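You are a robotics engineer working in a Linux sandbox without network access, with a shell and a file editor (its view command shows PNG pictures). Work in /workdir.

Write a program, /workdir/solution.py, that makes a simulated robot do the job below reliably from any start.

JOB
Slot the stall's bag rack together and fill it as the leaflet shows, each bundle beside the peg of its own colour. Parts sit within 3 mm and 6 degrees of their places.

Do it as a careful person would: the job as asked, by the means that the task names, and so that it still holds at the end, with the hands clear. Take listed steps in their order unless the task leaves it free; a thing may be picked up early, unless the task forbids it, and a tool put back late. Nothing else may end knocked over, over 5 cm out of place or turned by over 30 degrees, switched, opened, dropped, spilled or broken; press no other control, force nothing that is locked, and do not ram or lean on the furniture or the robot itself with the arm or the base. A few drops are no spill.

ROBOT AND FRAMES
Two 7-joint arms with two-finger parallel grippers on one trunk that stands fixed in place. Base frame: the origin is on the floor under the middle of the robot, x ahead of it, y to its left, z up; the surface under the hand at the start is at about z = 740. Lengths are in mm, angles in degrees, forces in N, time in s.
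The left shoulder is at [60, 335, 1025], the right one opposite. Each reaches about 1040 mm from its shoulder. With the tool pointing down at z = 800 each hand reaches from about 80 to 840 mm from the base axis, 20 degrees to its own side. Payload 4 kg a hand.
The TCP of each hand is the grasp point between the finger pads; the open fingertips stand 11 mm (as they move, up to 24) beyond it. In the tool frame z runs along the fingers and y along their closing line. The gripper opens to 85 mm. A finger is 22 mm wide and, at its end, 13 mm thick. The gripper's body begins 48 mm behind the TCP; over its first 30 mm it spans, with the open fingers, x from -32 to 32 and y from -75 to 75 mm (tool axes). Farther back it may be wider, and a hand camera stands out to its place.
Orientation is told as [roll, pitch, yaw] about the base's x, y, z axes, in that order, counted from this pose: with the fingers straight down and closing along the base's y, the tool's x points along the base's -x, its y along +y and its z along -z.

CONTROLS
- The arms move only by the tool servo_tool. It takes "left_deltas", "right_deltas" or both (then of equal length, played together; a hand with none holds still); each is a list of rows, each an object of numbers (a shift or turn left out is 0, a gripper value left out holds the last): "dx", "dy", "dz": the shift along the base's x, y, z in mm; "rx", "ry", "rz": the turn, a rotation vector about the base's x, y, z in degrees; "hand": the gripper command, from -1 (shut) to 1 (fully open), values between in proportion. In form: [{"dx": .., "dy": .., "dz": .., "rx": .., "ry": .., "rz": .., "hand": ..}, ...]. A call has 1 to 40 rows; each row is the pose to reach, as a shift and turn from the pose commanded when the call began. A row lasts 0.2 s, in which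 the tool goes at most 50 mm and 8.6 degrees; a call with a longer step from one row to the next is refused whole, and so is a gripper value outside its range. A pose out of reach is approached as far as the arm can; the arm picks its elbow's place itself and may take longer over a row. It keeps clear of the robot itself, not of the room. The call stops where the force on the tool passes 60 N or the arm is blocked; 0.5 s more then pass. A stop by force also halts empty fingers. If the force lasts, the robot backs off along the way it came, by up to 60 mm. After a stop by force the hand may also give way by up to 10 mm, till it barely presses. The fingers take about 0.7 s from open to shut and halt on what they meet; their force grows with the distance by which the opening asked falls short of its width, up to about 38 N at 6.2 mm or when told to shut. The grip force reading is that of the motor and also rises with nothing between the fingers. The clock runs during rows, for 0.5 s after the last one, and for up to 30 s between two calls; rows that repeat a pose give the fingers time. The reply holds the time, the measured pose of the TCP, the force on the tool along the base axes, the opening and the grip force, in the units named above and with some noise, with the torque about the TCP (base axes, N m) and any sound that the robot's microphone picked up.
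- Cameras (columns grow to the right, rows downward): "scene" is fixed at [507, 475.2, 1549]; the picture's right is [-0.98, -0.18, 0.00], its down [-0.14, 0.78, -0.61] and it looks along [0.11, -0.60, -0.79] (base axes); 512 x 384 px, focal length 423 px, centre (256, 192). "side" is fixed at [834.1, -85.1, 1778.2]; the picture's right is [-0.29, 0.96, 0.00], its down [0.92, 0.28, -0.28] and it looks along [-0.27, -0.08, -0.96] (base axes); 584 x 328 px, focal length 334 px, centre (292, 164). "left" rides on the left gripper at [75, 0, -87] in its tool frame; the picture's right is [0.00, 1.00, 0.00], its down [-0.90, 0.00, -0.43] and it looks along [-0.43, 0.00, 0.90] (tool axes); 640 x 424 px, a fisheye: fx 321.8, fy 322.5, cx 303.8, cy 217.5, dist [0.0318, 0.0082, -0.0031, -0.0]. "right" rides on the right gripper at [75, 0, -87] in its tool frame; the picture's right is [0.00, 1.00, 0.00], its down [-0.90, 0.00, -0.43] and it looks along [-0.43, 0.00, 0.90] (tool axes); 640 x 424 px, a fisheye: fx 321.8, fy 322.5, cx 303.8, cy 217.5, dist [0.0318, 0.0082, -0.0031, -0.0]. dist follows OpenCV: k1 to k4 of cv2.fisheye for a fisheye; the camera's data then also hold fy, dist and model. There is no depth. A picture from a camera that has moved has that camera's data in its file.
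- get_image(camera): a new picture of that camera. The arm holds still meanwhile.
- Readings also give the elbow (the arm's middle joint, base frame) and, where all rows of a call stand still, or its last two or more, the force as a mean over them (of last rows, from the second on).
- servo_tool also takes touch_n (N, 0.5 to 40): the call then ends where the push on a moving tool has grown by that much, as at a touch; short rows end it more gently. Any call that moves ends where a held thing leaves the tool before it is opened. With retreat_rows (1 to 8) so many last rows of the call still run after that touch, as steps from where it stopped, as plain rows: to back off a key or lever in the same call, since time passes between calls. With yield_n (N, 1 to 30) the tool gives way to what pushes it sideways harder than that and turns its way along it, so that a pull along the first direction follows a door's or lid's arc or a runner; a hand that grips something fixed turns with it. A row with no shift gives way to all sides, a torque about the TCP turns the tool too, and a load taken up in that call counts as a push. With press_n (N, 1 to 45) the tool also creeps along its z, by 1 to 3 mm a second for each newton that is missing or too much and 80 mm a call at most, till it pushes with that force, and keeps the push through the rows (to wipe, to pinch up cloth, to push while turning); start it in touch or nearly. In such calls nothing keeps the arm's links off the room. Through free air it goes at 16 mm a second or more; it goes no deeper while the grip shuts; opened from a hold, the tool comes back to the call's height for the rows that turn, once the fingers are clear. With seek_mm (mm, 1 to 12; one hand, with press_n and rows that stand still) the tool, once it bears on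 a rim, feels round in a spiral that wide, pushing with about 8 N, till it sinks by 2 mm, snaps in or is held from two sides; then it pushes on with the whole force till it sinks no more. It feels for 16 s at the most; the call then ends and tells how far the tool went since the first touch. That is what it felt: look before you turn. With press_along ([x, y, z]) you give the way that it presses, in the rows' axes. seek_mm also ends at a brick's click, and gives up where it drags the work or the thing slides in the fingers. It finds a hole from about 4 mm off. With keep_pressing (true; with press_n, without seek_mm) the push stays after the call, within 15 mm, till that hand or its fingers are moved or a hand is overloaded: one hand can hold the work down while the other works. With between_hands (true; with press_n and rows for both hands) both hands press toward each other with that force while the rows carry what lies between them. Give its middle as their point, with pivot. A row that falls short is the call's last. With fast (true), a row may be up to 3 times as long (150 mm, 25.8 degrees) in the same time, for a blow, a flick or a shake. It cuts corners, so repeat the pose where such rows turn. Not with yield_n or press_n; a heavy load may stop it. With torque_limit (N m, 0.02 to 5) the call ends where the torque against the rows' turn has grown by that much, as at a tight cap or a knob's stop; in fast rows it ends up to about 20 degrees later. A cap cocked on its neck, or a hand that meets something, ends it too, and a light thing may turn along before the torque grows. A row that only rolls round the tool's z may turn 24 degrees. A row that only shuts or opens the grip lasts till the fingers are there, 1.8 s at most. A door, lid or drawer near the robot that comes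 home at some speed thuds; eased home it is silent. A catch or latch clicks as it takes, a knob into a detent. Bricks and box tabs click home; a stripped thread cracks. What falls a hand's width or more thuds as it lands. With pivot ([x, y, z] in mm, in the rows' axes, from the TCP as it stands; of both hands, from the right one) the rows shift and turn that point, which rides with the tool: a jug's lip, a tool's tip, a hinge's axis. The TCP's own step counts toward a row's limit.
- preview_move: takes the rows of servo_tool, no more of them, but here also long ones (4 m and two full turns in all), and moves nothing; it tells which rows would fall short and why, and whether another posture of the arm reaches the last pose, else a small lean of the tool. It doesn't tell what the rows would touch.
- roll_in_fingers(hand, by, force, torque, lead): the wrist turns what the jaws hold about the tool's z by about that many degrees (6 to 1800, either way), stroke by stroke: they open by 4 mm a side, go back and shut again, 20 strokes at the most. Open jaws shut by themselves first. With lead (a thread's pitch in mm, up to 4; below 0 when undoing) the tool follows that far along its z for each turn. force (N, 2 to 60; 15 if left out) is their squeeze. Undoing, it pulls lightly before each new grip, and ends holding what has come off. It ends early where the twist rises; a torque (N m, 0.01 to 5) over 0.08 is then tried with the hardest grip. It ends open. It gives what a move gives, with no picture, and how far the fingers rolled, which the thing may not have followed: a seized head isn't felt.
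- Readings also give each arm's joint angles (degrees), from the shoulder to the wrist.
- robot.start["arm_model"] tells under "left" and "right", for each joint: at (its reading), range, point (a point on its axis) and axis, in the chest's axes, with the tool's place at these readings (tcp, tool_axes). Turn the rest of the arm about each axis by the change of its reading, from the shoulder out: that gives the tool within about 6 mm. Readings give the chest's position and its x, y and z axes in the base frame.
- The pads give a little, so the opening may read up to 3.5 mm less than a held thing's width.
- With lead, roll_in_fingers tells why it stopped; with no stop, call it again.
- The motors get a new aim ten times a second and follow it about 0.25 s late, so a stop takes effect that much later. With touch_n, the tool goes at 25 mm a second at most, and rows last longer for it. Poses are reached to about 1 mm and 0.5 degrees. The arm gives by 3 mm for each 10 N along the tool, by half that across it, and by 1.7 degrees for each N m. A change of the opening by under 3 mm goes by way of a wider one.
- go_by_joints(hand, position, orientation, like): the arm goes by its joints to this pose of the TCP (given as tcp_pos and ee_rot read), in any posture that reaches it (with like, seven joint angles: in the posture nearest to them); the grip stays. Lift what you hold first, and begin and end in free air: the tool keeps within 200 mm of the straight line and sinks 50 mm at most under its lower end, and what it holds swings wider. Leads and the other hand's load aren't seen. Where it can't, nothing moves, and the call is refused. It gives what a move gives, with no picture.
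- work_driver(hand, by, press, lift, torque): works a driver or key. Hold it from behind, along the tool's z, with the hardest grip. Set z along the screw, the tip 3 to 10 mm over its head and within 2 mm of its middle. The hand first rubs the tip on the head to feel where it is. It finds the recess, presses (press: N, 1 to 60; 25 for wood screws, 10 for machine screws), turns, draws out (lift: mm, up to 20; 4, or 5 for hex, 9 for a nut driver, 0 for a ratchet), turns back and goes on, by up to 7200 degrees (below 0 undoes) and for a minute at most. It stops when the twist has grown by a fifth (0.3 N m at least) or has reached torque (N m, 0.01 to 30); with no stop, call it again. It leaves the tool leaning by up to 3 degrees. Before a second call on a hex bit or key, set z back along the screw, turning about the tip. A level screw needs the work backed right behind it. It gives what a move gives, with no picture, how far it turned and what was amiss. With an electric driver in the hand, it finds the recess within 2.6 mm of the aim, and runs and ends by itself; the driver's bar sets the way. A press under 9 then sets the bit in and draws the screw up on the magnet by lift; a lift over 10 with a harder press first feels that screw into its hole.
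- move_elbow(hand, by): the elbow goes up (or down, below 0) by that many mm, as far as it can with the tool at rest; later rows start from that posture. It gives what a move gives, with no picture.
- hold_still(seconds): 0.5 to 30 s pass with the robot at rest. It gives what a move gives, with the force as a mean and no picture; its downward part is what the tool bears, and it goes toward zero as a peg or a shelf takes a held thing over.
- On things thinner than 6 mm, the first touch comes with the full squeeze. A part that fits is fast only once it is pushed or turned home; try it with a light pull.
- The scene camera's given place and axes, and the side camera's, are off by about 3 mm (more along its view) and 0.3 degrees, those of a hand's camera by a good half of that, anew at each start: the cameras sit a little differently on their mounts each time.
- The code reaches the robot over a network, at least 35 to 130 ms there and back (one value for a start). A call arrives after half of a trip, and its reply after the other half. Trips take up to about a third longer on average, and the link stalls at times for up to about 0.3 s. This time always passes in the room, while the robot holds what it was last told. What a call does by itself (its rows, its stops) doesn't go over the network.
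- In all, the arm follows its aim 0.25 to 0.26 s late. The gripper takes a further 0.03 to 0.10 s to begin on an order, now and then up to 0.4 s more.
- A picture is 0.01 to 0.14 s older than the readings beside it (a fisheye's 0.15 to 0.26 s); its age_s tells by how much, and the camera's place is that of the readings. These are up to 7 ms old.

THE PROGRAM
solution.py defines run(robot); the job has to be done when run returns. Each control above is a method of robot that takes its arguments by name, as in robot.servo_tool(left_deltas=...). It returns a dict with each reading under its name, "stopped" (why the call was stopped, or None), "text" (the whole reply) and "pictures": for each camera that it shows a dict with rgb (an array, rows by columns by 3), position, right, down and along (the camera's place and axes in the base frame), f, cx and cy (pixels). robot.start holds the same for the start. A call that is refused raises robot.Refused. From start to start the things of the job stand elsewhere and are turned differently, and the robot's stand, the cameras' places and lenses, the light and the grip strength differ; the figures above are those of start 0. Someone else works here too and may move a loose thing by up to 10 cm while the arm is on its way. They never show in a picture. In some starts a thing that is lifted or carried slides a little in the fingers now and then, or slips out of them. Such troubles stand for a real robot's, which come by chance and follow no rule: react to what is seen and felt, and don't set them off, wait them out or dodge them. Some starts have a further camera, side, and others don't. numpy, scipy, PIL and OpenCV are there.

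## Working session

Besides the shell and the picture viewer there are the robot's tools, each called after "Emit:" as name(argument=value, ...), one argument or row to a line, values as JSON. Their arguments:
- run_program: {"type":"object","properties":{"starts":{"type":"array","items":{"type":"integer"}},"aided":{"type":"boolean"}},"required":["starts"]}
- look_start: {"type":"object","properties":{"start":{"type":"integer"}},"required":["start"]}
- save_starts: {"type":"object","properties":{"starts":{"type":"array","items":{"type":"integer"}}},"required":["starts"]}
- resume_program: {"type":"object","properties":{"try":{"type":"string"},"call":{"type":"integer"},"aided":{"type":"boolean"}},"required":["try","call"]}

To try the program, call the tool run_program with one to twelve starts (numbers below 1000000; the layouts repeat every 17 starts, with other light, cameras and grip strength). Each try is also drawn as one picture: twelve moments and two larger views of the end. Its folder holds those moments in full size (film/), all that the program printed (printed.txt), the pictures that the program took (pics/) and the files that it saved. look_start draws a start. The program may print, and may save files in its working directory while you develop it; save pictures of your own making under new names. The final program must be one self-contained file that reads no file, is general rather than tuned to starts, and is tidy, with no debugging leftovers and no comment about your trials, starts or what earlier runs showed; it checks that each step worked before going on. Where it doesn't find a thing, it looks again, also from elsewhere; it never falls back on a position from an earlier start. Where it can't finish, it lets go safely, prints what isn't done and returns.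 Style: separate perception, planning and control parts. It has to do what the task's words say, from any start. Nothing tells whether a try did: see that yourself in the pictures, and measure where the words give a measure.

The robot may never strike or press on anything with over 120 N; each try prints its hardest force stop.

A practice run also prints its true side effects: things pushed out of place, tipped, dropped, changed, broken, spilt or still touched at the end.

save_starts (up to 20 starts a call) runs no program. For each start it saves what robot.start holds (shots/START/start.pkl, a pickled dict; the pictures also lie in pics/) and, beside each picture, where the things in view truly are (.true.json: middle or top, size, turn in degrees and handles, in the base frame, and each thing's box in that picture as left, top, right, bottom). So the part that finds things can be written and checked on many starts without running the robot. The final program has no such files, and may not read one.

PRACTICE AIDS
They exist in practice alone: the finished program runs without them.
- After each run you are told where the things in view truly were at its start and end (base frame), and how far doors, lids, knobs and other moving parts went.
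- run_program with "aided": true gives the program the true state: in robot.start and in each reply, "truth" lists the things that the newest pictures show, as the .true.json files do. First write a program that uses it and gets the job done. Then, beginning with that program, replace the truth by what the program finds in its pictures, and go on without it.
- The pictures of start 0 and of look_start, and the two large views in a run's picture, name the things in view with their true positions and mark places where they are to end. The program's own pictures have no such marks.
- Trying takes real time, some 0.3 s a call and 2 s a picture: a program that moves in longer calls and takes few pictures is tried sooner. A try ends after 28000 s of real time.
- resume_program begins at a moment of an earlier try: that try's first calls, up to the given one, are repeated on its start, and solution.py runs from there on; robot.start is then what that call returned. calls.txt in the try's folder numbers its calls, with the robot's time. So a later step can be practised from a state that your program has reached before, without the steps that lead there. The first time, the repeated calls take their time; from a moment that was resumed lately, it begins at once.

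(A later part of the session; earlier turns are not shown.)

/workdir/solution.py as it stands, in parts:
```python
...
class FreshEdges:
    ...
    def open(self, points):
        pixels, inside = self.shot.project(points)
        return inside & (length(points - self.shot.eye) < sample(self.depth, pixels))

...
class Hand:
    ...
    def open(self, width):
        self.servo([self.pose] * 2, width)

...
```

View /workdir/v/a.png

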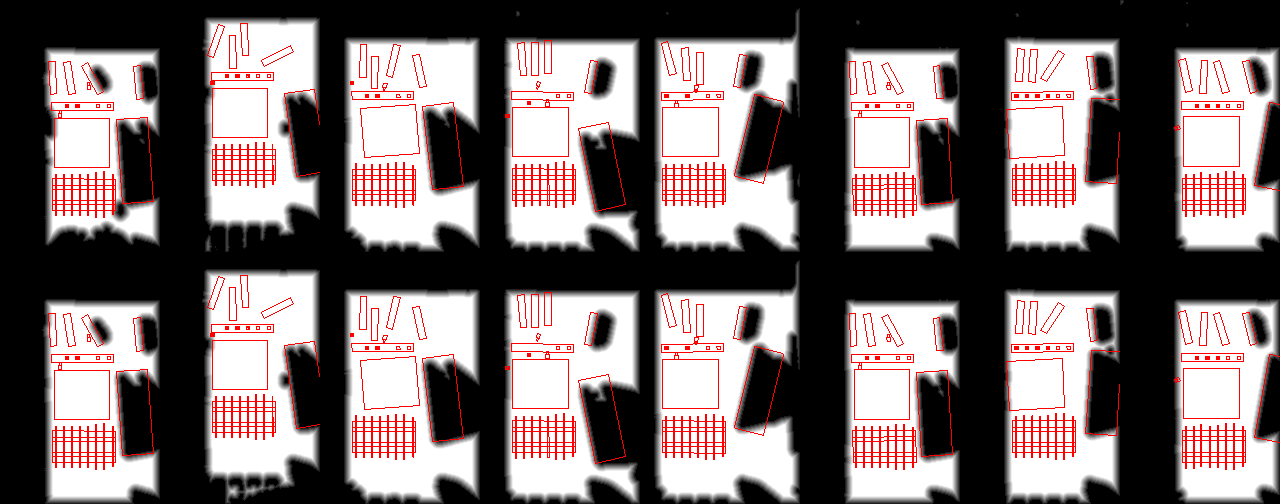

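```bash
cd /workdir; grep -n '' src/*.py | grep -v '# DBG$' | awk -F: '{l=$0; sub(/^[^:]*:[^:]*:/,"",l); if (length(l)>120) print}' | sed 's/^src\///' ; cat > /tmp/un.py <<'E'
import ast,collections
t=ast.parse(open('/workdir/solution.py').read())
used=collections.Counter()
for n in ast.walk(t):
    if isinstance(n,ast.Name) and isinstance(n.ctx,ast.Load): used[n.id]+=1
    if isinstance(n,ast.Attribute) and isinstance(n.ctx,ast.Load): used[n.attr]+=1
for n in ast.walk(t):
    if isinstance(n,(ast.FunctionDef,ast.ClassDef)) and not used[n.name] and not n.name.startswith('__'): print('def',n.name)
    if isinstance(n,ast.Name) and isinstance(n.ctx,ast.Store) and not used[n.id] and n.id!='_': print('name',n.id,n.lineno)
    if isinstance(n,ast.Attribute) and isinstance(n.ctx,ast.Store) and not used[n.attr]: print('attr',n.attr,n.lineno)
    if isinstance(n,ast.FunctionDef):
        loads={m.id for m in ast.walk(n) if isinstance(m,ast.Name) and isinstance(m.ctx,ast.Load)}
        for a in n.args.args:
            if a.arg not in loads and a.arg not in('self','cls'): print('arg',n.name,a.arg)
        for m in ast.walk(n):
            if isinstance(m,ast.Name) and isinstance(m.ctx,ast.Store) and m.id not in loads and m.id!='_': print('local',n.name,m.id)
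    if isinstance(n,(ast.Import,ast.ImportFrom)):
        for a in n.names:
            if not used[a.asname or a.name]: print('import',a.name)
E
python3 /tmp/un.py
```

```text
30_vision.py:57:        tone += 1.5 * (tone - tone.mean(2, keepdims=True))             # wood differs from wood more in hue than in light
35_find.py:244:            rows = np.array([self.silhouette(moved(five + step), stems, blur) - drawn for step in 0.3 * np.eye(5)]) / 0.3
35_find.py:245:            five = five + np.linalg.solve(rows @ rows.T + np.diag(stiffness), rows @ (self.paint - drawn) - stiffness * five)
35_find.py:295:    leaning = max((view.fit(stable.pose @ turn(lean), (6, 6, 4, 20, 20)) for lean in (30 * X, -30 * X, 30 * Y, -30 * Y)),
37_fallen.py:70:    likely = 1 if near is None else np.exp(-(length((lines.mean(1) - near)[:, :2]) / 130) ** 2) * (1 + 3 * unit(spans)[:, 2] ** 2)
37_fallen.py:121:    return [fit(shape, sweep(shape, pose @ flip, shots, spans, np.full(6, 1.5), blockers), shots, np.full(6, 3.0), blockers)
37_fallen.py:149:        return match.support ** 2 * sum(view.evidence(apply(match.pose, seen[:, :3]), seen[:, 3:] @ match.pose[:3, :3].T).sum()
40_scene.py:124:        return assembly([(self.FIXTURES[name], np.eye(4))] + [(part.shape, part.place.local) for part in self.fast(name)])
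45_observe.py:20:        if not ('rack' in frames and self.refit('rack', shots, (6.0, 16.0), 0.6)) and (match := find_base(shots, WORKSPACE)):
45_observe.py:47:        """Look for what has no place, standing as it would: the plates to the left of the rack, the bar to its right."""
45_observe.py:54:        if 'bar' not in scene.frames and (match := find_bar(shots, (x - 280, x + 400, y - 560, y - 100), scene.boxes())):
45_observe.py:167:            match.pose = match.pose @ way_round(part.shape, match.pose, shots, scene.boxes([part]), -3 if part.shape is POST else 5)
45_observe.py:170:        along = part.shape is BUNDLE and place.depth and part.nudges < 3 and abs(error[0]) > 1.2 and length(error[:2]) > 2.2
45_observe.py:202:        Unless the pictures tell otherwise, the pads have squared it up; only one that has fallen can be the wrong way round.
45_observe.py:211:                guess = sweep(shape, tool @ start, shots, spans, (3, 3, 3, 2, 2, 2), blockers, place_of(inv(start) @ pads))
45_observe.py:228:            guesses = [sweep(shape, pose @ shift(*offset), shots, freedoms * 8, np.ones(6), blockers, pads) for offset in offsets]
45_observe.py:229:            return max((fit(shape, guess, shots, np.where(freedoms, 3.0, 0.25), blockers, (3, 2, 1.5)) for guess in guesses),
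55_plan.py:99:                   for x in offsets for depth in (24, 14, 12, 9, 6) for tilt in (0, -10, 10, -20, 20, -30, 30, -40, 40, 50)])
55_plan.py:111:                    for x in (0, -20, 20, -40, 40) for tilt in (0, -12, 12, -24, 24, 36) for depth in (16, 20, 24, 28)]),
55_plan.py:139:    """Grasps across a plate's height, for one that lies on its face; the shallow ones keep the fingers off the table."""
55_plan.py:178:        ends = np.outer((1, -1), (PEG.HALF * abs(along) + PEG.RADIUS * across, PEG.STEM_RADIUS * across)) + (0, PEG.TIP * along)
55_plan.py:196:            spots += [level(*touch, np.degrees(np.arctan2(way[1], way[0]))) @ shift(*by) for by in itertools.product(*offsets)]
55_plan.py:198:    starts = starts[tips.gaps(shift(*(7 if drag else RUN_UP) * toward) @ starts, body, 0.0) < -min(shape.size.min() / 2, 3.5)]
55_plan.py:210:RESCUES[PEG] = [STEM_GRASPS, peg_grasps(19.0, (26.0, 32.0), ((5, 90, 8, 0), (1, 90, 8, 1), (10, 90, 8, 2), (4, 75, 5.5, 1),
55_plan.py:211:                                                            (3, 60, 3.5, 2), (3, 105, 5.5, 2), (4, 30, 5, 2), (4, 0, 9, 0)))]
55_plan.py:299:                    for pose, cost, drop in ([(place.local, 0.0, 0.0)] if rescue else self.variants(part, place, picking))]
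55_plan.py:306:                 + 0.03 * np.maximum(angle(tools[..., :3, 2], -Z) - 45, 0) + 0.01 * np.maximum(-arm.sign * tools[..., 1, 3], 0))
55_plan.py:308:        costs += np.outer([drop > 0 for _, _, drop in variants], 0.45 * abs(apply(grasps.poses, [PAD_DEPTH * Z])[:, 0, 0]))
55_plan.py:360:        stored = part.place.frame in ('bar', 'stand') and part.place.depth > 6 and self.scene.pose(part.place)[2, 2] > 0.97
55_plan.py:366:        return RESCUES[part.shape] + (snatches(scene.pose(part.place), scene.frames['rack']) if part.shape is PEG else [])
55_plan.py:407:                count = sum(np.sum(hand.gaps(move @ poses[::stride], others, 3.0) > 2) for hand, poses in tools if len(poses))
55_plan.py:422:            paths = np.array([shift(*share * run) for share in np.linspace(0, 1, int(length(run) / 12) + 2)])[:, None] @ starts
55_plan.py:430:                    found.append(Move(part, arm, inv(pose) @ starts[costs.argmin()], 0.0, costs.min(), slide=run, drag=drag))
55_plan.py:467:            ways = [to_seat, to_stop, by_hand] if part.shape is BUNDLE else [to_seat, (self.hand_over, seats), to_stop, by_hand]
55_plan.py:468:        return next((move for way, choices in ways for places in choices if (move := way(part, arm, held, places))), None)
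55_plan.py:495:            if np.isfinite(costs[index]) and (pose := self.meeting(giver, held.poses[0], taker, tools[index])) is not None:
55_plan.py:515:        """The other arm's move that holds a peg by its stem, so that the giver can take it anew to one of some places."""
55_plan.py:541:        busy += [scene.FIXTURES[name].boxes.at(scene.frames[name]) for name in ('rack', 'stand') if name in scene.frames]
55_plan.py:571:        merits = np.minimum(np.minimum(room, things.distances(points).min(1)), 170) - 10 * strain(over(points, stances[0]))
55_plan.py:576:        merits = np.tile(merits[best], len(stances)) - 10 * strain(poses) + 5 * np.minimum(body.gaps(poses, things, 25.0), 25)
55_plan.py:596:        """The moves that bring a part to one of the last stops, led by any that clear bundles or posts out of its way."""
55_plan.py:615:        """A part's open seats that nothing lies on; the farthest is to be filled first, so as not to hide the others."""
55_plan.py:671:        own = insight(part.shape, pose, place_of(tool @ CAMERA_MOUNT), blockers, freedoms) + 0.05 * np.eye(freedoms.sum())
70_job.py:42:        """Send a hand aside; it goes by its joints if it finds no plain way, or if it is empty and its shoulder wound up."""
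70_job.py:164:        posts = self.planner.watchposts(watcher.arm, watcher.pose, hand.part, hand.pose @ hand.grip, hand.pose, hand.boxes())
70_job.py:303:        """Lower the held part to a tool pose, feeling for the way in where it bears early; tells whether it got there."""
def area_round
local put seen
```

```bash
cd /workdir; sed -n 1,9p src/35_find.py; sed -n 42,320p src/35_find.py
```

```text
def camera_mount(picture, tool):
    """Where the hand's camera sits in the tool frame, from the open finger pads in its picture."""
    shot = Shot(picture, pose=tool @ CAMERA_MOUNT)
    pose = sweep(PADS, tool, [shot], (4.5, 4.5, 4.5, 0, 0, 0), (0.5, 0.5, 0.75, 1, 1, 1))
    match = fit(PADS, pose, [shot], np.array([4, 4, 4, 0.2, 0.2, 0.2]), reaches=(3, 2, 1.5), prior=tool)
    return inv(match.pose) @ shot.pose if match.holds(0.4) else None


        scores = []
        for yaw in yaws:
            warp = cv2.getRotationMatrix2D((columns / 2, rows / 2), float(yaw), 1.0)
            warp[:, 2] += (side - columns) / 2, (side - rows) / 2
            turned = score(*(means_of(cv2.warpAffine(image, warp, (side, side))) for image in images))
            scores.append(cv2.warpAffine(turned, warp, (columns, rows), flags=cv2.INTER_LINEAR | cv2.WARP_INVERSE_MAP))
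        scores = np.array(scores)
        best = scores.max(0)
        found = []
        for _ in range(count):
            cell = np.unravel_index(best.argmax(), best.shape)
            found.append(level(*self.points[cell], yaws[scores[(..., *cell)].argmax()]))
            best[(abs(apply(inv(found[-1]), self.points)[..., :2]) < apart).all(-1)] = -np.inf
        return found


def area_round(pose, half_x, half_y=None):
    x, y, _ = place_of(pose)
    half_y = half_y or half_x
    return x - half_x, x + half_x, y - half_y, y + half_y


def dark_lines(shot):
    """How much darker each pixel is than its surroundings, for grooves and holes."""
    red = cv2.GaussianBlur(np.float32(shot.rgb[..., 0]), (0, 0), 0.5) + 10
    size = 2 * int(7 * shot.focal[0] / (shot.eye[2] - TABLE) + 1.5) + 1
    return np.clip(1 - red / cv2.morphologyEx(red, cv2.MORPH_CLOSE, np.ones((size, size), np.uint8)), 0, 0.4)


def settle(shape, pose, shots, blockers=Boxes(), span=6.0):
    """Fit a thing that stands level, from a pose that is some mm and a few degrees off."""
    pose = sweep(shape, pose, shots, (span, span, 0, 0, 0, 3), (span / 4, span / 4, 1, 1, 1, 1), blockers)
    return fit(shape, pose, shots, np.array([span, span, 0.3, 0, 0, 3]), blockers, (3, 2, 1.5))


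def best_of(matches, support, count=12):
    return max((match for match in matches if match.holds(support, count)), key=lambda match: match.support,
               default=None)


def find_base(shots, area, blockers=Boxes()):
    """The rack's frame, from the base's dark grooves and holes."""
    def score(dark):
        holes = sum(dark(x, POST_Y, 7, 7) for x in (-POST_X, POST_X)) + sum(dark(PEG_X, y, 4, 4) for y in BAY_Y)
        return (np.minimum(dark(-GROOVE_X, 0, 3, 112), dark(GROOVE_X, 0, 3, 112)) + 0.12 * holes
                - dark(0, 0, 75, 110) - 0.7 * dark(PEG_X, 0, 14, 120))

    plan = Plan(area, TABLE + BASE_HEIGHT, 3.0)
    poses = plan.search([plan.blend(shots, dark_lines)], score, np.arange(0, 360, 2.0), 2, 12)
    return best_of((settle(BASE, pose, shots, blockers, 8.0) for pose in poses), 0.4, 60)


def find_bar(shots, area, blockers):
    """The bar, as a strip of wood with bare table around it; its x points to the end with the posts."""
    def score(wood):
        return (wood(0, 0, 152, 17) - 0.6 * np.maximum(wood(0, -29, 150, 5), wood(0, 29, 150, 5))
                - 0.05 * (wood(-163, 0, 7, 16) + wood(163, 0, 7, 16)))

    def posts_seen(pose):
        return sum(edge_scores(POST, post_in_bar(pose, x)[None], shots, blockers)[0] for x in BAR_POSTS)

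    plan = Plan(area, TABLE + BAR_HEIGHT, 3.0)
    wood = plan.blend(shots, lambda shot: ramp(shot.tones[..., 0], 0.04, 0.12) * ramp(shot.tones[..., 2], -0.9, -0.6),
                      blockers)
    poses = plan.search([wood], score, np.arange(0, 180, 2.0), 3, 12)
    match = best_of((settle(BAR, pose, shots, blockers, 8.0) for pose in poses), 0.3, 40)
    return match and settle(BAR, max(match.pose, match.pose @ turn(Z, 180), key=posts_seen), shots, blockers, 2.0)


def post_in_bar(bar, x):
    return bar @ level(x, 0, POST.size[2] / 2 - SOCKET_DEPTH, 90)


def find_leaflet(shots, rack):
    """The leaflet's board, as a tall white sheet behind the base."""
    x, y, _ = place_of(rack)
    grid = np.array(list(itertools.product(np.arange(130, 400, 12), np.arange(-380, 380, 15), np.arange(-30, 31, 5))))
    poses = np.tile(shift(x, y, TABLE + 4), (len(grid), 1, 1))
    poses[:, :2, 3] += grid[:, :2]
    poses[:, :3, :3] = Rotation.from_euler('ZY', np.c_[grid[:, 2], np.full(len(grid), LEAFLET_LEAN)], True).as_matrix()
    rim = LEAFLET.lines[::3]
    outward = np.cross(rim[:, 3:], X)
    scores = 0.0
    for shot in shots:
        paper = shot.tones[..., 2] + 2 * shot.tones[..., 1] - 2 * length(shot.tones[..., :2] - (0, 0.1))
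        paper = cv2.GaussianBlur(cv2.morphologyEx(paper, cv2.MORPH_CLOSE, np.ones((5, 5), np.uint8)), (0, 0), 1.5)
        (inner, seen), (outer, _) = (shot.project(apply(poses, rim[:, :3] + k * outward)) for k in (-12, 12))
        scores = scores + (np.clip(sample(paper, inner) - sample(paper, outer), -0.25, 0.25) * seen).mean(1)
    pose = sweep(LEAFLET, poses[np.argmax(scores)], shots, (9, 12, 0, 0, 0, 3), (3, 3, 1, 1, 1, 1))
    return best_of([fit(LEAFLET, pose, shots, np.array([10, 10, 5, 1, 2, 3]))], 0.45, 40)


def find_upright_bundle(colour, shots, area, blockers):
    """A bundle that stands on its long edge, from the band across its tinted top."""
    def score(band, tint):
        return (band(0, 0, 14, 16) - 0.25 * (band(-21, 0, 4, 15) + band(21, 0, 4, 15))
                + np.minimum(tint(-49, 0, 32, 15), tint(49, 0, 32, 15))
                - 0.25 * (tint(0, -25, 80, 4) + tint(0, 25, 80, 4)) - 0.1 * (tint(-89, 0, 4, 15) + tint(89, 0, 4, 15)))

    plan = Plan(area, TABLE + BUNDLE.size[2], 3.0)
    band = plan.blend(shots, lambda shot: shot.paint(colour))
    tint = plan.blend(shots, lambda shot: paint_in(cv2.GaussianBlur(shot.tones, (0, 0), 2.0), colour, faint=True))
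    pose, = plan.search([band, tint], score, np.arange(0, 180, 4.0), 1, 60)
    return best_of([settle(BUNDLE, pose @ shift(z=-BUNDLE.size[2] / 2), shots, blockers)], 0.3, 40)


def band_share(colour, pose, shots, blockers):
    """How much colour there is where an upright bundle's band should cross its top; None if that is out of sight."""
    points = apply(pose, [(x, y, BUNDLE.size[2] / 2) for x in np.linspace(-8, 8, 5) for y in np.linspace(-12, 12, 17)])
    shares = []
    for shot in shots:
        seen = points[shot.sees(points, blockers)]
        if len(seen) > 30 and angle(shot.eye - seen[0], Z) < 50:
            shares.append(sample(shot.paint(colour), shot.project(seen)[0]).mean())
    return float(np.median(shares)) if shares else None


def find_stored_plates(shape, colour, count, shots, area, blockers, yaws=np.arange(0, 180, 2.0)):
    """Plates that stand on edge in their stand, from the bright lines of their top edges."""
    def score(lines):
        half = shape.size[0] / 2
        return (lines(0, 0, half, 3) - 0.7 * np.maximum(lines(0, -8, half, 3), lines(0, 8, half, 3))
                - 0.1 * (lines(-half - 6, 0, 5, 3) + lines(half + 6, 0, 5, 3)))

    def bright(shot):
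        others = np.maximum(shot.paint('orange'), shot.covered(blockers)) if colour == 'wood' else 0
        return (shot.paint(colour) * (1 - others) * np.exp(shot.tones[..., 2])).astype(np.float32)

    plan = Plan(area, TABLE + STAND_FLOOR + shape.size[2], 2.0)
    poses = plan.search([plan.blend(shots, bright)], score, yaws, count, (200, 24))
    poses = [pose @ shift(z=-shape.size[2] / 2) for pose in poses]
    neighbours = [shape.boxes.at(pose) for pose in poses]
    matches = [settle(shape, pose, shots, sum(neighbours[:i] + neighbours[i + 1:], blockers))
               for i, pose in enumerate(poses)]
    return [match for match in matches if match.holds(0.4, 30)]


def table_map(shots, known):
    """Points of the table, each with its distance from the table's edge and from anything unknown."""
    def bare(shot):
        plain = ramp(length(shot.tones[..., :2]), 0.13, 0.09) * ramp(abs(shot.tones[..., 2] + 0.12), 0.45, 0.35)
        rgb = np.float32(shot.rgb)
        overexposed = ramp(rgb.max(2), 238, 246) * ramp(rgb.min(2), 190, 205)
        return np.maximum(plain, overexposed)

    plan = Plan(WORKSPACE, TABLE, 5.0)
    points = plan.points.reshape(-1, 3)
    taken = (known.distances(points + Z).min(1) < 12).reshape(plan.points.shape[:2])
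    free = cv2.medianBlur(np.uint8((plan.blend(shots, bare, known) > 0.55) | taken), 5)
    patches = ndimage.label(free)[0]
    free = np.isin(patches, patches[taken & (free > 0)])               # the table is the patch that the things stand on
    return points, ndimage.distance_transform_edt(np.pad(free, 1))[1:-1, 1:-1].ravel() * plan.cell


class PegView:
    """The rays that pass close by a place, each with the likelihood that it shows a peg's colour."""

    def __init__(self, colour, centre, shots, blockers, lookalikes):
        grid = np.stack(np.meshgrid(*[np.arange(-34, 35, 2.0)] * 2), -1).reshape(-1, 2)
        grid = grid[length(grid) < 33]
        self.blockers, self.eyes, rows = blockers, [shot.eye for shot in shots], []
        for index, shot in enumerate(shots):
            points = apply(shift(*centre) @ turn(swing(Z, shot.eye - centre)), np.c_[grid, 0 * grid[:, 0]])
            points = points[shot.sees(points + 8 * unit(shot.eye - points), blockers.grown(1.0))]
            pixels = shot.project(points)[0]
            clear = sample(np.float32(shot.covered(lookalikes)), pixels) < 0.1
            rows.append(np.c_[points, unit(points - shot.eye), sample(shot.paint(colour), pixels),
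                              np.full(len(points), index)][clear])
        rows = np.vstack(rows)
        self.points, self.rays, self.paint, self.shot = rows[:, :3], rows[:, 3:6], rows[:, 6], rows[:, 7].astype(int)

    def outline(self, middle, axis, radius, half):
        """The signed distance of each ray from the outline of a cylinder."""
        offset = self.points - middle
        cosine = self.rays @ axis
        sine = np.sqrt(np.maximum(1 - cosine ** 2, 1e-6))
        depth = np.sum(offset * self.rays, 1)
        along = (offset @ axis - depth * cosine) / sine
        across = np.sqrt(np.maximum(np.sum(offset ** 2, 1) - depth ** 2 - along ** 2, 1e-6))
        beyond, short = abs(along) - half * sine, radius * abs(cosine) + 0.2
        u, v = np.maximum(beyond, 0) / short, across / radius
        k = np.hypot(u, v)
        return np.maximum((k - 1) * k / np.hypot(u / short, v / radius), beyond - short)

    def silhouette(self, pose, stems, blur):
        axis, middle = pose[:3, 2], place_of(pose)
        head = self.outline(middle, axis, PEG.RADIUS, PEG.HALF)
        stem = self.outline(middle + axis * (PEG.TIP - PEG.HALF) / 2, axis, PEG.STEM_RADIUS, (-PEG.TIP - PEG.HALF) / 2)
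        return np.clip(0.5 - np.minimum(head, np.where(stems, stem, np.inf)) / blur, 0, 1)

    def fit(self, pose, slack, blurs=(7, 6, 5, 4, 2.5, 2.5)):
        """Match the peg's outline to its colour; slack is how far it may shift, and turn about its x and y."""
        prior, stiffness = pose, 1 / np.maximum(slack, 1e-3) ** 2

        def moved(five):
            return shift(*five[:3]) @ prior @ turn([*five[3:], 0])

        five, overlap = np.zeros(5), 0.0
        for blur in blurs:
            stem = apply(moved(five), [(0, 0, PEG.TIP + 6)])
            stems = np.array([not self.blockers.grown(-1.0).hide(eye, stem)[0] for eye in self.eyes])[self.shot]
            drawn = self.silhouette(moved(five), stems, blur)
            rows = np.array([self.silhouette(moved(five + step), stems, blur) - drawn for step in 0.3 * np.eye(5)]) / 0.3
            five = five + np.linalg.solve(rows @ rows.T + np.diag(stiffness), rows @ (self.paint - drawn) - stiffness * five)
            overlap = 2 * drawn @ self.paint / (drawn @ drawn + self.paint @ self.paint + 1e-6)
        return Match(moved(five), float(overlap), int(drawn @ self.paint))


def peg_pose(middle, axis):
    """A peg's pose with its y level, so that fingers from above close along it."""
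    heading = np.degrees(np.arctan2(axis[1], axis[0])) if abs(axis[2]) < 0.999 else 0.0
    return level(*middle, heading) @ turn(Y, angle(Z, axis))


def find_peg(colour, shots, area, blockers, lookalikes, fallen):
    """The best match for a peg in any pose, from the blobs of its colour that the pictures agree on."""
    heights = TABLE + np.arange(10, 100, 5.0)
    spots, layers = [], []
    for shot in shots:
        paint = shot.paint(colour) * ~shot.covered(lookalikes)
        scale = shot.focal[0] / (shot.eye[2] - TABLE)
        layers.append(cv2.GaussianBlur(paint, (0, 0), 4 * scale))
        _, _, stats, middles = cv2.connectedComponentsWithStats(np.uint8(layers[-1] > 0.45))
        for ray in shot.rays(middles[1:][stats[1:, cv2.CC_STAT_AREA] > 30 * scale ** 2]):
            spots.extend(shot.eye + ray * ((heights - shot.eye[2]) / ray[2])[:, None])
    spots = np.array([spot for spot in spots if area[0] < spot[0] < area[1] and area[2] < spot[1] < area[3]])
    if not len(spots):
        return None
    votes = sum(shot.sees(spots, blockers) * (sample(layer, shot.project(spots)[0]) - 0.3)
                for shot, layer in zip(shots, layers))
    votes = votes - 0.004 * (spots[:, 2] - TABLE) - 10 * (blockers.distances(spots).min(1, initial=99) < 3)
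    return resting_peg(colour, spots[np.argmax(votes)], shots, blockers, lookalikes, fallen)


def resting_peg(colour, spot, shots, blockers, lookalikes, fallen):
    """The pose of the peg near a spot: standing, lying or on its head if one of these fits, or else leaning."""
    view = PegView(colour, spot, shots, blockers, lookalikes)
    column = np.c_[np.tile(spot[:2], (130, 1)), TABLE + np.arange(130)]
    filled = blockers.grown(np.array([2, 2, 0])).distances(column).min(1, initial=9) < 0.5
    guesses = [(Z, TABLE - PEG.TIP)]
    for floor in [TABLE, *column[:-1, 2][filled[:-1] & ~filled[1:]]]:
        guesses += [(turn(Z, heading)[:3, 0], floor + PEG.RADIUS) for heading in range(0, 360, 45)]
        guesses += [(-Z, floor + PEG.HALF)] + [(Z, floor + PEG.HALF), (Z, floor - PEG.TIP)] * int(floor > TABLE)
    ray = unit(sum(unit(eye - spot) for eye in view.eyes))
    matches = [view.fit(peg_pose(spot + ray * (z - spot[2]) / ray[2], axis), (8, 8, 0, 20 * (axis[2] == 0), 0))
               for axis, z in guesses]

    def merit(match):
        underside = place_of(match.pose) - 8 * Z
        unlikely = match.pose[2, 2] > 0.5 if fallen else match.pose[2, 2] < -0.5
        return match.support - 0.05 * unlikely - (blockers.distances(underside[None]).min() == 0)

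    stable = max(matches, key=merit)
    leaning = max((view.fit(stable.pose @ turn(lean), (6, 6, 4, 20, 20)) for lean in (30 * X, -30 * X, 30 * Y, -30 * Y)),
                  key=lambda match: match.support)
    best = leaning if leaning.support > stable.support + 0.05 and 20 < angle(Z, leaning.pose[:3, 2]) < 160 else stable
    return Match(peg_pose(place_of(best.pose), best.pose[:3, 2]), best.support, best.count)


def match_peg(colour, pose, shots, slack, blockers, lookalikes):
    """Fit a peg that should rest near a pose, but may have fallen over there; None if its colour is not seen."""
    view = PegView(colour, place_of(pose), shots, blockers, lookalikes)
    blob = view.fit(pose, np.r_[abs(pose[:3, :3]) @ slack[:3], slack[3:5]])
    if not blob.holds(0.6, 20):
        return None
    outline = max((fit(PEG, guess, shots, slack, blockers, prior=pose) for guess in (pose, blob.pose)),
                  key=lambda match: match.support)
    if outline.support < 0.85:
        rival = resting_peg(colour, place_of(blob.pose), shots, blockers, lookalikes, False)
        if rival.support > blob.support - 0.01 and angle(rival.pose[:3, 2], pose[:3, 2]) > 20:
            edges = fit(PEG, rival.pose, shots, np.array([1.5, 1.5, 1.5, 3, 3, 0]), blockers, (3, 2, 1.5))
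            if edges.holds(outline.support + 0.1, 20):
                return edges
    return best_of([outline], 0.55) or blob
```

```bash
cd /workdir; sed -n 1,169p src/37_fallen.py; sed -n 75,218p src/30_vision.py
```

```text
class FreshEdges:
    """The edges in a picture that the known things neither explain nor hide."""

    def __init__(self, shot, known):
        self.shot = copy.copy(shot)
        self.shot.tensor = 1.5 * cv2.GaussianBlur(shot.tensor, (0, 0), 0.9)
        rows, columns = shot.rgb.shape[:2]
        pixels = np.stack(np.meshgrid(np.arange(1, columns, 3), np.arange(1, rows, 3)), -1)
        depth = np.minimum([known.boxes.entries(shot.eye, shot.eye + shot.rays(row)) for row in pixels], 2000)
        self.depth = cv2.resize(np.float32(depth) + 3, (columns, rows), interpolation=cv2.INTER_NEAREST)
        explained = np.uint8(shot.masked)
        lines = edges_in_sight(known, np.eye(4), shot, Boxes())
        strokes = shot.project(lines[:, None, :3] + np.array([[-7], [7]]) * lines[:, None, 3:])[0]
        cv2.polylines(explained, np.round(strokes).astype(np.int32), False, 1, 2)
        self.depth[explained > 0] = 0

    def open(self, points):
        pixels, inside = self.shot.project(points)
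        return inside & (length(points - self.shot.eye) < sample(self.depth, pixels))

    def evidence(self, points, directions):
        """How far the picture speaks for (above 0) or against (below 0) edges through points."""
        pixels, normals, _ = self.shot.edge_normals(points, directions)
        return (self.shot.edge_strength(pixels, normals) - 0.35) * self.open(points)

    def segments(self, plan, colour):
        """The straight edges that border on a paint, as pairs of points on a plan."""
        pixels, inside = self.shot.project(plan.points)
        tones = sample(self.shot.tones, pixels) * inside[..., None]
        layers = (150 + 70 * tones[..., 2], 128 + 130 * (tones[..., 0] - tones[..., 1]))
        found = [cv2.createLineSegmentDetector().detect(np.uint8(np.clip(layer, 0, 255)))[0] for layer in layers]
        ends = np.concatenate([np.zeros((0, 1, 4))] + [ends for ends in found if ends is not None]).reshape(-1, 2, 2)
        ends = plan.points[0, 0] + np.pad(ends * plan.cell, ((0, 0), (0, 0), (0, 1)))
        ends = ends[length(ends[:, 1] - ends[:, 0]) > 35]
        points = np.linspace(ends[:, 0], ends[:, 1], 9, axis=1)
        across = 2.5 * np.cross(Z, unit(ends[:, 1] - ends[:, 0]))[:, None]
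        paint = np.maximum(self.shot.paint(colour), paint_in(self.shot.tones, colour, faint=True))
        painted = np.max([sample(paint, self.shot.project(points + side)[0]).mean(1) for side in (-across, across)], 0)
        pixels, inside = self.shot.project(points)
        return ends[(painted > 0.3) & ((inside & (sample(self.depth, pixels) > 1)).mean(1) > 0.6)]


def lines_in_space(views, colour, longest, known, near, count=15):
    """The clearest straight edges that the pictures agree on, as pairs of end points.

    Those drawn on the known things count for less. As many again are taken from near a likely spot, steep ones first,
    of which pictures from above show only short pieces.
    """
    plan = Plan(WORKSPACE, TABLE + 50, 1.2)
    found = [view.segments(plan, colour) for view in views]
    seen_by = np.repeat(np.arange(len(views)), [len(segments) for segments in found])
    eyes = np.array([view.shot.eye for view in views])[seen_by]
    rays = np.concatenate(found) - eyes[:, None]
    normals = unit(np.cross(rays[:, 0], rays[:, 1]))
    facing = rays @ normals.T
    reach = (np.sum(eyes * normals, 1) - eyes @ normals.T)[:, None] / np.where(facing == 0, 1e-9, facing)
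    on_table = (abs(eyes[:, 2, None, None] + reach * rays[..., 2:] - TABLE - 100) < 103).all(1)
    i, j = np.nonzero(on_table & on_table.T & (seen_by[:, None] < seen_by) & (abs(normals @ normals.T) < 0.98))
    ends = np.hstack([eyes[a, None] + reach[a, :, b, None] * rays[a] for a, b in ((i, j), (j, i))])
    along = np.sum(ends * unit(np.cross(normals[i], normals[j]))[:, None], -1)
    shared = np.ptp(along[:, :2], axis=1) + np.ptp(along[:, 2:], axis=1) - np.ptp(along, axis=1)
    good = (shared > 25) & (np.ptp(along, axis=1) < longest + 10)
    i, j, lines = i[good], j[good], np.take_along_axis(ends, along.argsort(1)[:, [0, 3], None], 1)[good]
    spans = lines[:, 1] - lines[:, 0]
    points = np.linspace(lines[:, 0], lines[:, 1], 10, axis=1)[:, 1:-1]
    scores = sum(view.evidence(points, unit(spans)[:, None]).sum(1) for view in views) * np.sqrt(length(spans))
    scores *= np.where(known.distances(points.reshape(-1, 3)).min(1).reshape(points.shape[:2]).mean(1) < 2.5, 0.25, 1)
    likely = 1 if near is None else np.exp(-(length((lines.mean(1) - near)[:, :2]) / 130) ** 2) * (1 + 3 * unit(spans)[:, 2] ** 2)
    best = []
    for weights in [1] * count + [likely] * count:
        if scores.max(initial=0) > 0:
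            best.append(lines[np.argmax(scores * weights)])
            planes = unit(np.cross(best[-1][0] - eyes, best[-1][1] - eyes))
            used = (abs(np.sum(rays * planes[:, None], -1)) < 2.0).all(1)
            scores[used[i] | used[j]] = 0
    return np.reshape(best, (-1, 2, 3))


def box_evidence(views, halves, lines, poses):
    """The evidence for a box's edges at each of many poses."""
    points, directions = apply(poses, lines[:, :3]), lines[:, 3:] @ poses[:, :3, :3].transpose(0, 2, 1)
    faces = np.sign(lines[:, :3]) * (abs(lines[:, :3]) > halves - 0.01)
    total = np.zeros(len(poses))
    for view in views:
        if view.shot.project(points[0])[1].any():
            eyes = np.einsum('ni,nij->nj', view.shot.eye - place_of(poses), poses[:, :3, :3])
            total += (view.evidence(points, directions) * (eyes[:, None] * faces > halves).any(-1)).sum(1)
    return np.where(place_of(poses)[:, 2] - abs(poses[:, 2, :3]) @ halves > TABLE - 4, total, -np.inf)


def boxes_on_line(views, halves, a, b, others):
    """The likeliest poses of a box (longest along x) that has a long edge on a line, each with its evidence.

    Its roll about the line is told by its other long edges, and by any other lines that then lie in its broad faces.
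    """
    span = min(length(b - a) / 2, halves[0])
    frame = shift(*(a + b) / 2) @ turn(swing(X, b - a))
    rolls = np.array([turn(X, degrees) for degrees in np.arange(0, 360, 70 / halves[1:].max())])
    corners = [(y * halves[1], z * halves[2]) for y in (-1, 1) for z in (-1, 1)]
    rails = np.vstack([segment((-span, y, z), (span, y, z), span / 3) for y, z in corners])
    whole = prism(notched(2 * halves[0], 2 * halves[2]), 2 * halves[1], 10.0)
    slides = np.array([shift(x) for x in np.arange(span - halves[0] - 6, halves[0] - span + 6, 2.0)])
    found = []
    for corner in corners[:2]:
        poses = frame @ rolls @ shift(0, *corner)
        ends = abs(apply(inv(poses), others.reshape(-1, 3))).reshape(len(poses), -1, 2, 3)
        in_face = (abs(ends[..., 1] - halves[1]) < 2.5) & (ends < halves * (2, 1, 1) + 4).all(-1)
        scores = box_evidence(views, halves, rails, poses) + 15 * in_face.all(2).sum(1)
        peaks = np.flatnonzero((scores == ndimage.maximum_filter1d(scores, 9, mode='wrap')) & np.isfinite(scores))
        for pose in poses[peaks[np.argsort(-scores[peaks])[:3]]]:
            scores_along = box_evidence(views, halves, whole, pose @ slides)
            found.append((scores_along.max(), pose @ slides[scores_along.argmax()]))
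    return found


def ways_round(shape, pose, shots, blockers):
    """Fits of a part that about fills the box at a pose, one for each way round."""
    spans = np.where(np.r_[shape.size, 0, 0, 0] > 40, 6.0, 0.0)
    return [fit(shape, sweep(shape, pose @ flip, shots, spans, np.full(6, 1.5), blockers), shots, np.full(6, 3.0), blockers)
            for flip in shape.flips]


def slot_evidence(shape, pose, shots, blockers):
    """How far the pictures speak for those of a part's edges that tell which way round it is."""
    total = 0.0
    for shot in shots:
        lines = edges_in_sight(shape, pose, shot, blockers)
        lines = lines[(abs(lines[:, :3]) > shape.size / 2 - 0.01).sum(1) < 2]
        if len(lines):
            pixels, normals, _ = shot.edge_normals(apply(pose, lines[:, :3]), lines[:, 3:] @ pose[:3, :3].T)
            total += np.sum(shot.nearest_edges(pixels, normals, 1.5)[1] - 0.3)
    return total


def way_round(shape, pose, shots, blockers, trust):
    """The flip of a part's pose that its slots speak for; leaving the pose as it is has a head start."""
    scores = [slot_evidence(shape, pose @ flip, shots, blockers) for flip in shape.flips]
    print('   way round', np.round(scores, 1))  # DBG
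    scores[0] += trust
    return shape.flips[np.argmax(scores)]


def find_in_any_pose(shape, colour, shots, known, near, least):
    """A plate, post or bundle however it lies, from the edges that the known things leave unexplained."""
    def merit(match):
        lines = [edges_in_sight(shape, match.pose, view.shot, Boxes()) for view in views]
        return match.support ** 2 * sum(view.evidence(apply(match.pose, seen[:, :3]), seen[:, 3:] @ match.pose[:3, :3].T).sum()
                                        for view, seen in zip(views, lines) if len(seen))

    def fits_in(pose):
        return known.boxes.grown(-1.5).distances(apply(pose, core) + Z).min() > 0

    views = [FreshEdges(shot, known) for shot in shots]
    lengthwise = turn(Y, 90) if shape is POST else np.eye(4)
    halves = abs(lengthwise[:3, :3]) @ shape.size / 2
    lines = lines_in_space(views, colour, shape.size.max(), known.boxes, near)
    found = [entry for a, b in lines for entry in boxes_on_line(views, halves, a, b, lines)]
    core = np.array([(x, 0, 0) for x in (-halves[0] / 3, 0, halves[0] / 3)])
    poses = []
    for evidence, pose in sorted(found, key=lambda entry: -entry[0]):
        if len(poses) < 4 and evidence > 0 and all(distance(pose, other) > 6 for other in poses) and fits_in(pose):
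            poses.append(pose)
    matches = [match for pose in poses for match in ways_round(shape, pose @ lengthwise, shots, known.boxes)
               if fits_in(match.pose @ inv(lengthwise))]
    print('   fallen', *sorted([(round(merit(m)), round(m.support, 2), place_of(m.pose).round().astype(int).tolist(), round(angle(m.pose[:3, 2], Z))) for m in matches])[::-1][:4])  # DBG
    match = max(matches, key=lambda match: merit(match) * (1 + 0.05 * match.pose[2, 2]), default=None)
    return match if match and merit(match) > least else None
        across, depth = length(local[..., :2]), local[..., 2]
        if self.fisheye is None:
            scale = 1 / np.maximum(depth, 1e-3)
        else:
            theta = np.arctan2(across, depth)
            k, t = self.fisheye, theta * theta
            scale = theta * (1 + t * (k[0] + t * (k[1] + t * (k[2] + t * k[3])))) / np.maximum(across, 1e-9)
        pixels = self.centre + self.focal * local[..., :2] * scale[..., None]
        size = np.array(self.rgb.shape[1::-1])
        return pixels, ((pixels > 3) & (pixels < size - 4)).all(-1) & (depth > 0.5 * across)

    def rays(self, pixels):
        """Directions in the base frame of the rays through pixels."""
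        flat = (np.asarray(pixels, float) - self.centre) / self.focal
        radius = length(flat)[..., None]
        if self.fisheye is None:
            theta = np.arctan(radius)
        else:
            angles = np.linspace(0, 1.3, 200)
            theta = np.interp(radius, angles * np.polyval([*self.fisheye[::-1], 1], angles ** 2), angles)
        return np.concatenate([unit(flat) * np.sin(theta), np.cos(theta)], -1) @ self.pose[:3, :3].T

    def covered(self, boxes):
        """A mask of the pixels on which the boxes lie."""
        mask = np.zeros(self.rgb.shape[:2], np.uint8)
        corners = boxes.corners().reshape(-1, 8, 3)
        shares = np.linspace(0, 1, 7)[:, None, None, None]
        ends = [corners[:, [a for a in range(8) for bit in (1, 2, 4) if not a & bit]],
                corners[:, [a | bit for a in range(8) for bit in (1, 2, 4) if not a & bit]]]
        for points in np.moveaxis(ends[0] + shares * (ends[1] - ends[0]), 0, 1).reshape(len(corners), 84, 3):
            points = points[angle(points - self.eye, self.pose[:3, 2]) < 76]
            if len(points) > 2:
                cv2.fillConvexPoly(mask, cv2.convexHull(np.round(self.project(points)[0]).astype(np.int32)), 1)
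        return mask > 0

    @cached_property
    def masked(self):
        return self.covered(self.robot_boxes)

    def paint(self, colour):
        return paint_in(self.tones, colour)

    def sees(self, points, blockers=Boxes()):
        return self.project(points)[1] & ~(self.robot_boxes + blockers).hide(self.eye, points)

    def edge_normals(self, points, directions):
        pixels, inside = self.project(points)
        along = unit(self.project(points + 0.2 * directions)[0] - pixels)
        return pixels, np.stack([-along[..., 1], along[..., 0]], -1), inside

    def edge_strength(self, pixels, normals):
        """How clearly the picture shows an edge across the normals, from 0 to 1."""
        xx, xy, yy = np.moveaxis(sample(self.tensor, pixels), -1, 0)
        nx, ny = normals[..., 0], normals[..., 1]
        across = np.maximum(xx * nx * nx + 2 * xy * nx * ny + yy * ny * ny, 0)
        clear = np.maximum(np.sqrt(across) - 1.5 * np.sqrt(np.maximum(xx + yy - across, 0)), 0)
        return clear ** 2 / (clear ** 2 + 0.04 ** 2)

    def nearest_edges(self, pixels, normals, reach):
        """Offsets along the normals to the likeliest edges within reach (pixels), and their strengths."""
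        steps = np.arange(-reach - 0.5, reach + 0.6, 0.5)
        spots = pixels[:, None] + steps[:, None] * normals[:, None]
        slope = 1e-4 * length(sum(sample(self.gradient[k], spots) * normals[:, k, None, None] for k in (0, 1)))
        before, here, after = slope[:, :-2], slope[:, 1:-1], slope[:, 2:]
        strength = self.edge_strength(spots[:, 1:-1], normals[:, None]) * ((here >= before) & (here > after))
        rows = np.arange(len(pixels))
        best = np.argmax(strength * here ** 0.3 * np.exp(-(steps[1:-1] / reach) ** 2), 1)
        a, b, c = before[rows, best], here[rows, best], after[rows, best]
        return steps[1 + best] + 0.25 * (a - c) / np.minimum(a - 2 * b + c, -1e-9), strength[rows, best]


@dataclass
class Match:
    """A fitted pose; support is the share of the edges in sight that the pictures confirm."""
    pose: np.ndarray
    support: float
    count: int

    def holds(self, support=0.45, count=12):
        return self.support >= support and self.count >= count


def edges_in_sight(shape, pose, shot, blockers):
    """The edge samples that a shot can show, thinned out where they are foreshortened."""
    eye = apply(inv(pose), shot.eye)
    lines = shape.edges(eye)
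    breadth = np.minimum(1.4 * length(np.cross(unit(lines[:, :3] - eye), lines[:, 3:])), 1)
    lines = lines[(np.diff(np.floor(np.cumsum(np.r_[0.5, breadth]))) > 0) & (breadth > 0.35)]
    return lines[shot.sees(apply(pose, lines[:, :3]), blockers)]


def edge_scores(shape, poses, shots, blockers=Boxes(), most=120):
    """Mean edge strength for each of many poses that lie close to the first of them."""
    total, count = np.zeros(len(poses)), np.full(len(poses), 4.0)
    for shot in shots:
        lines = edges_in_sight(shape, poses[0], shot, blockers)
        lines = lines[::len(lines) // most + 1]
        directions = lines[:, 3:] @ poses[:, :3, :3].transpose(0, 2, 1)
        pixels, normals, inside = shot.edge_normals(apply(poses, lines[:, :3]), directions)
        total += (shot.edge_strength(pixels, normals) * inside).sum(1)
        count += inside.sum(1)
    return total / np.maximum(count, 0.6 * count.max())


def sweep(shape, pose, shots, spans, steps, blockers=Boxes(), pivot=(0, 0, 0)):
    """The best pose on a grid of shifts and of turns about a pivot (six spans and steps, in the thing's own axes)."""
    axes = [np.arange(-(span // step), span // step + 1) * step for span, step in zip(spans, steps)]
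    grid = np.array(sorted(itertools.product(*axes), key=lambda six: sum(map(abs, six))), float)
    moves = np.tile(np.eye(4), (len(grid), 1, 1))
    moves[:, :3, 3], moves[:, :3, :3] = grid[:, :3], Rotation.from_rotvec(grid[:, 3:], degrees=True).as_matrix()
    moves = shift(*pivot) @ moves @ inv(shift(*pivot))
    scores = edge_scores(shape, pose @ moves, shots, blockers)
    return pose @ moves[np.argmax(scores - 0.012 * length(grid / np.maximum(spans, 1e-9)))]


def fit(shape, pose, shots, slack, blockers=Boxes(), reaches=(4, 3, 2, 1.5), prior=None):
    """Pull a model's edges onto the pictures' edges; slack is how far each of its six freedoms may stray."""
    prior = pose if prior is None else prior
    stiffness = 1 / np.maximum(slack, 1e-4) ** 2
    support, count = 0.0, 0
    for reach in reaches:
        rows, offsets, strengths = [], [], []
        for shot in shots:
            lines = edges_in_sight(shape, pose, shot, blockers)
            if len(lines):
                pixels, normals, _ = shot.edge_normals(apply(pose, lines[:, :3]), lines[:, 3:] @ pose[:3, :3].T)
                nudged = np.array([pose @ twist(six) for six in 0.01 * np.eye(6)])
                rows.append(np.sum((shot.project(apply(nudged, lines[:, :3]))[0] - pixels) * normals, 2).T / 0.01)
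                offset, strength = shot.nearest_edges(pixels, normals, reach)
                offsets.append(offset)
                strengths.append(strength)
        if not rows:
            break
        rows, offsets, strengths = np.vstack(rows), np.concatenate(offsets), np.concatenate(strengths)
        strayed, step = untwist(inv(prior) @ pose), np.zeros(6)
        for _ in range(6):
            weights = strengths / (1 + ((offsets - rows @ step) / (0.4 * reach)) ** 2) ** 2
            step = np.linalg.solve(rows.T @ (rows * weights[:, None]) + np.diag(stiffness),
                                   rows.T @ (weights * offsets) - stiffness * strayed)
        pose = pose @ twist(step)
        count = len(offsets)
        support = float(np.mean((strengths > 0.2) & (abs(offsets - rows @ step) < 1.3)))
    return Match(pose, support, count)
```

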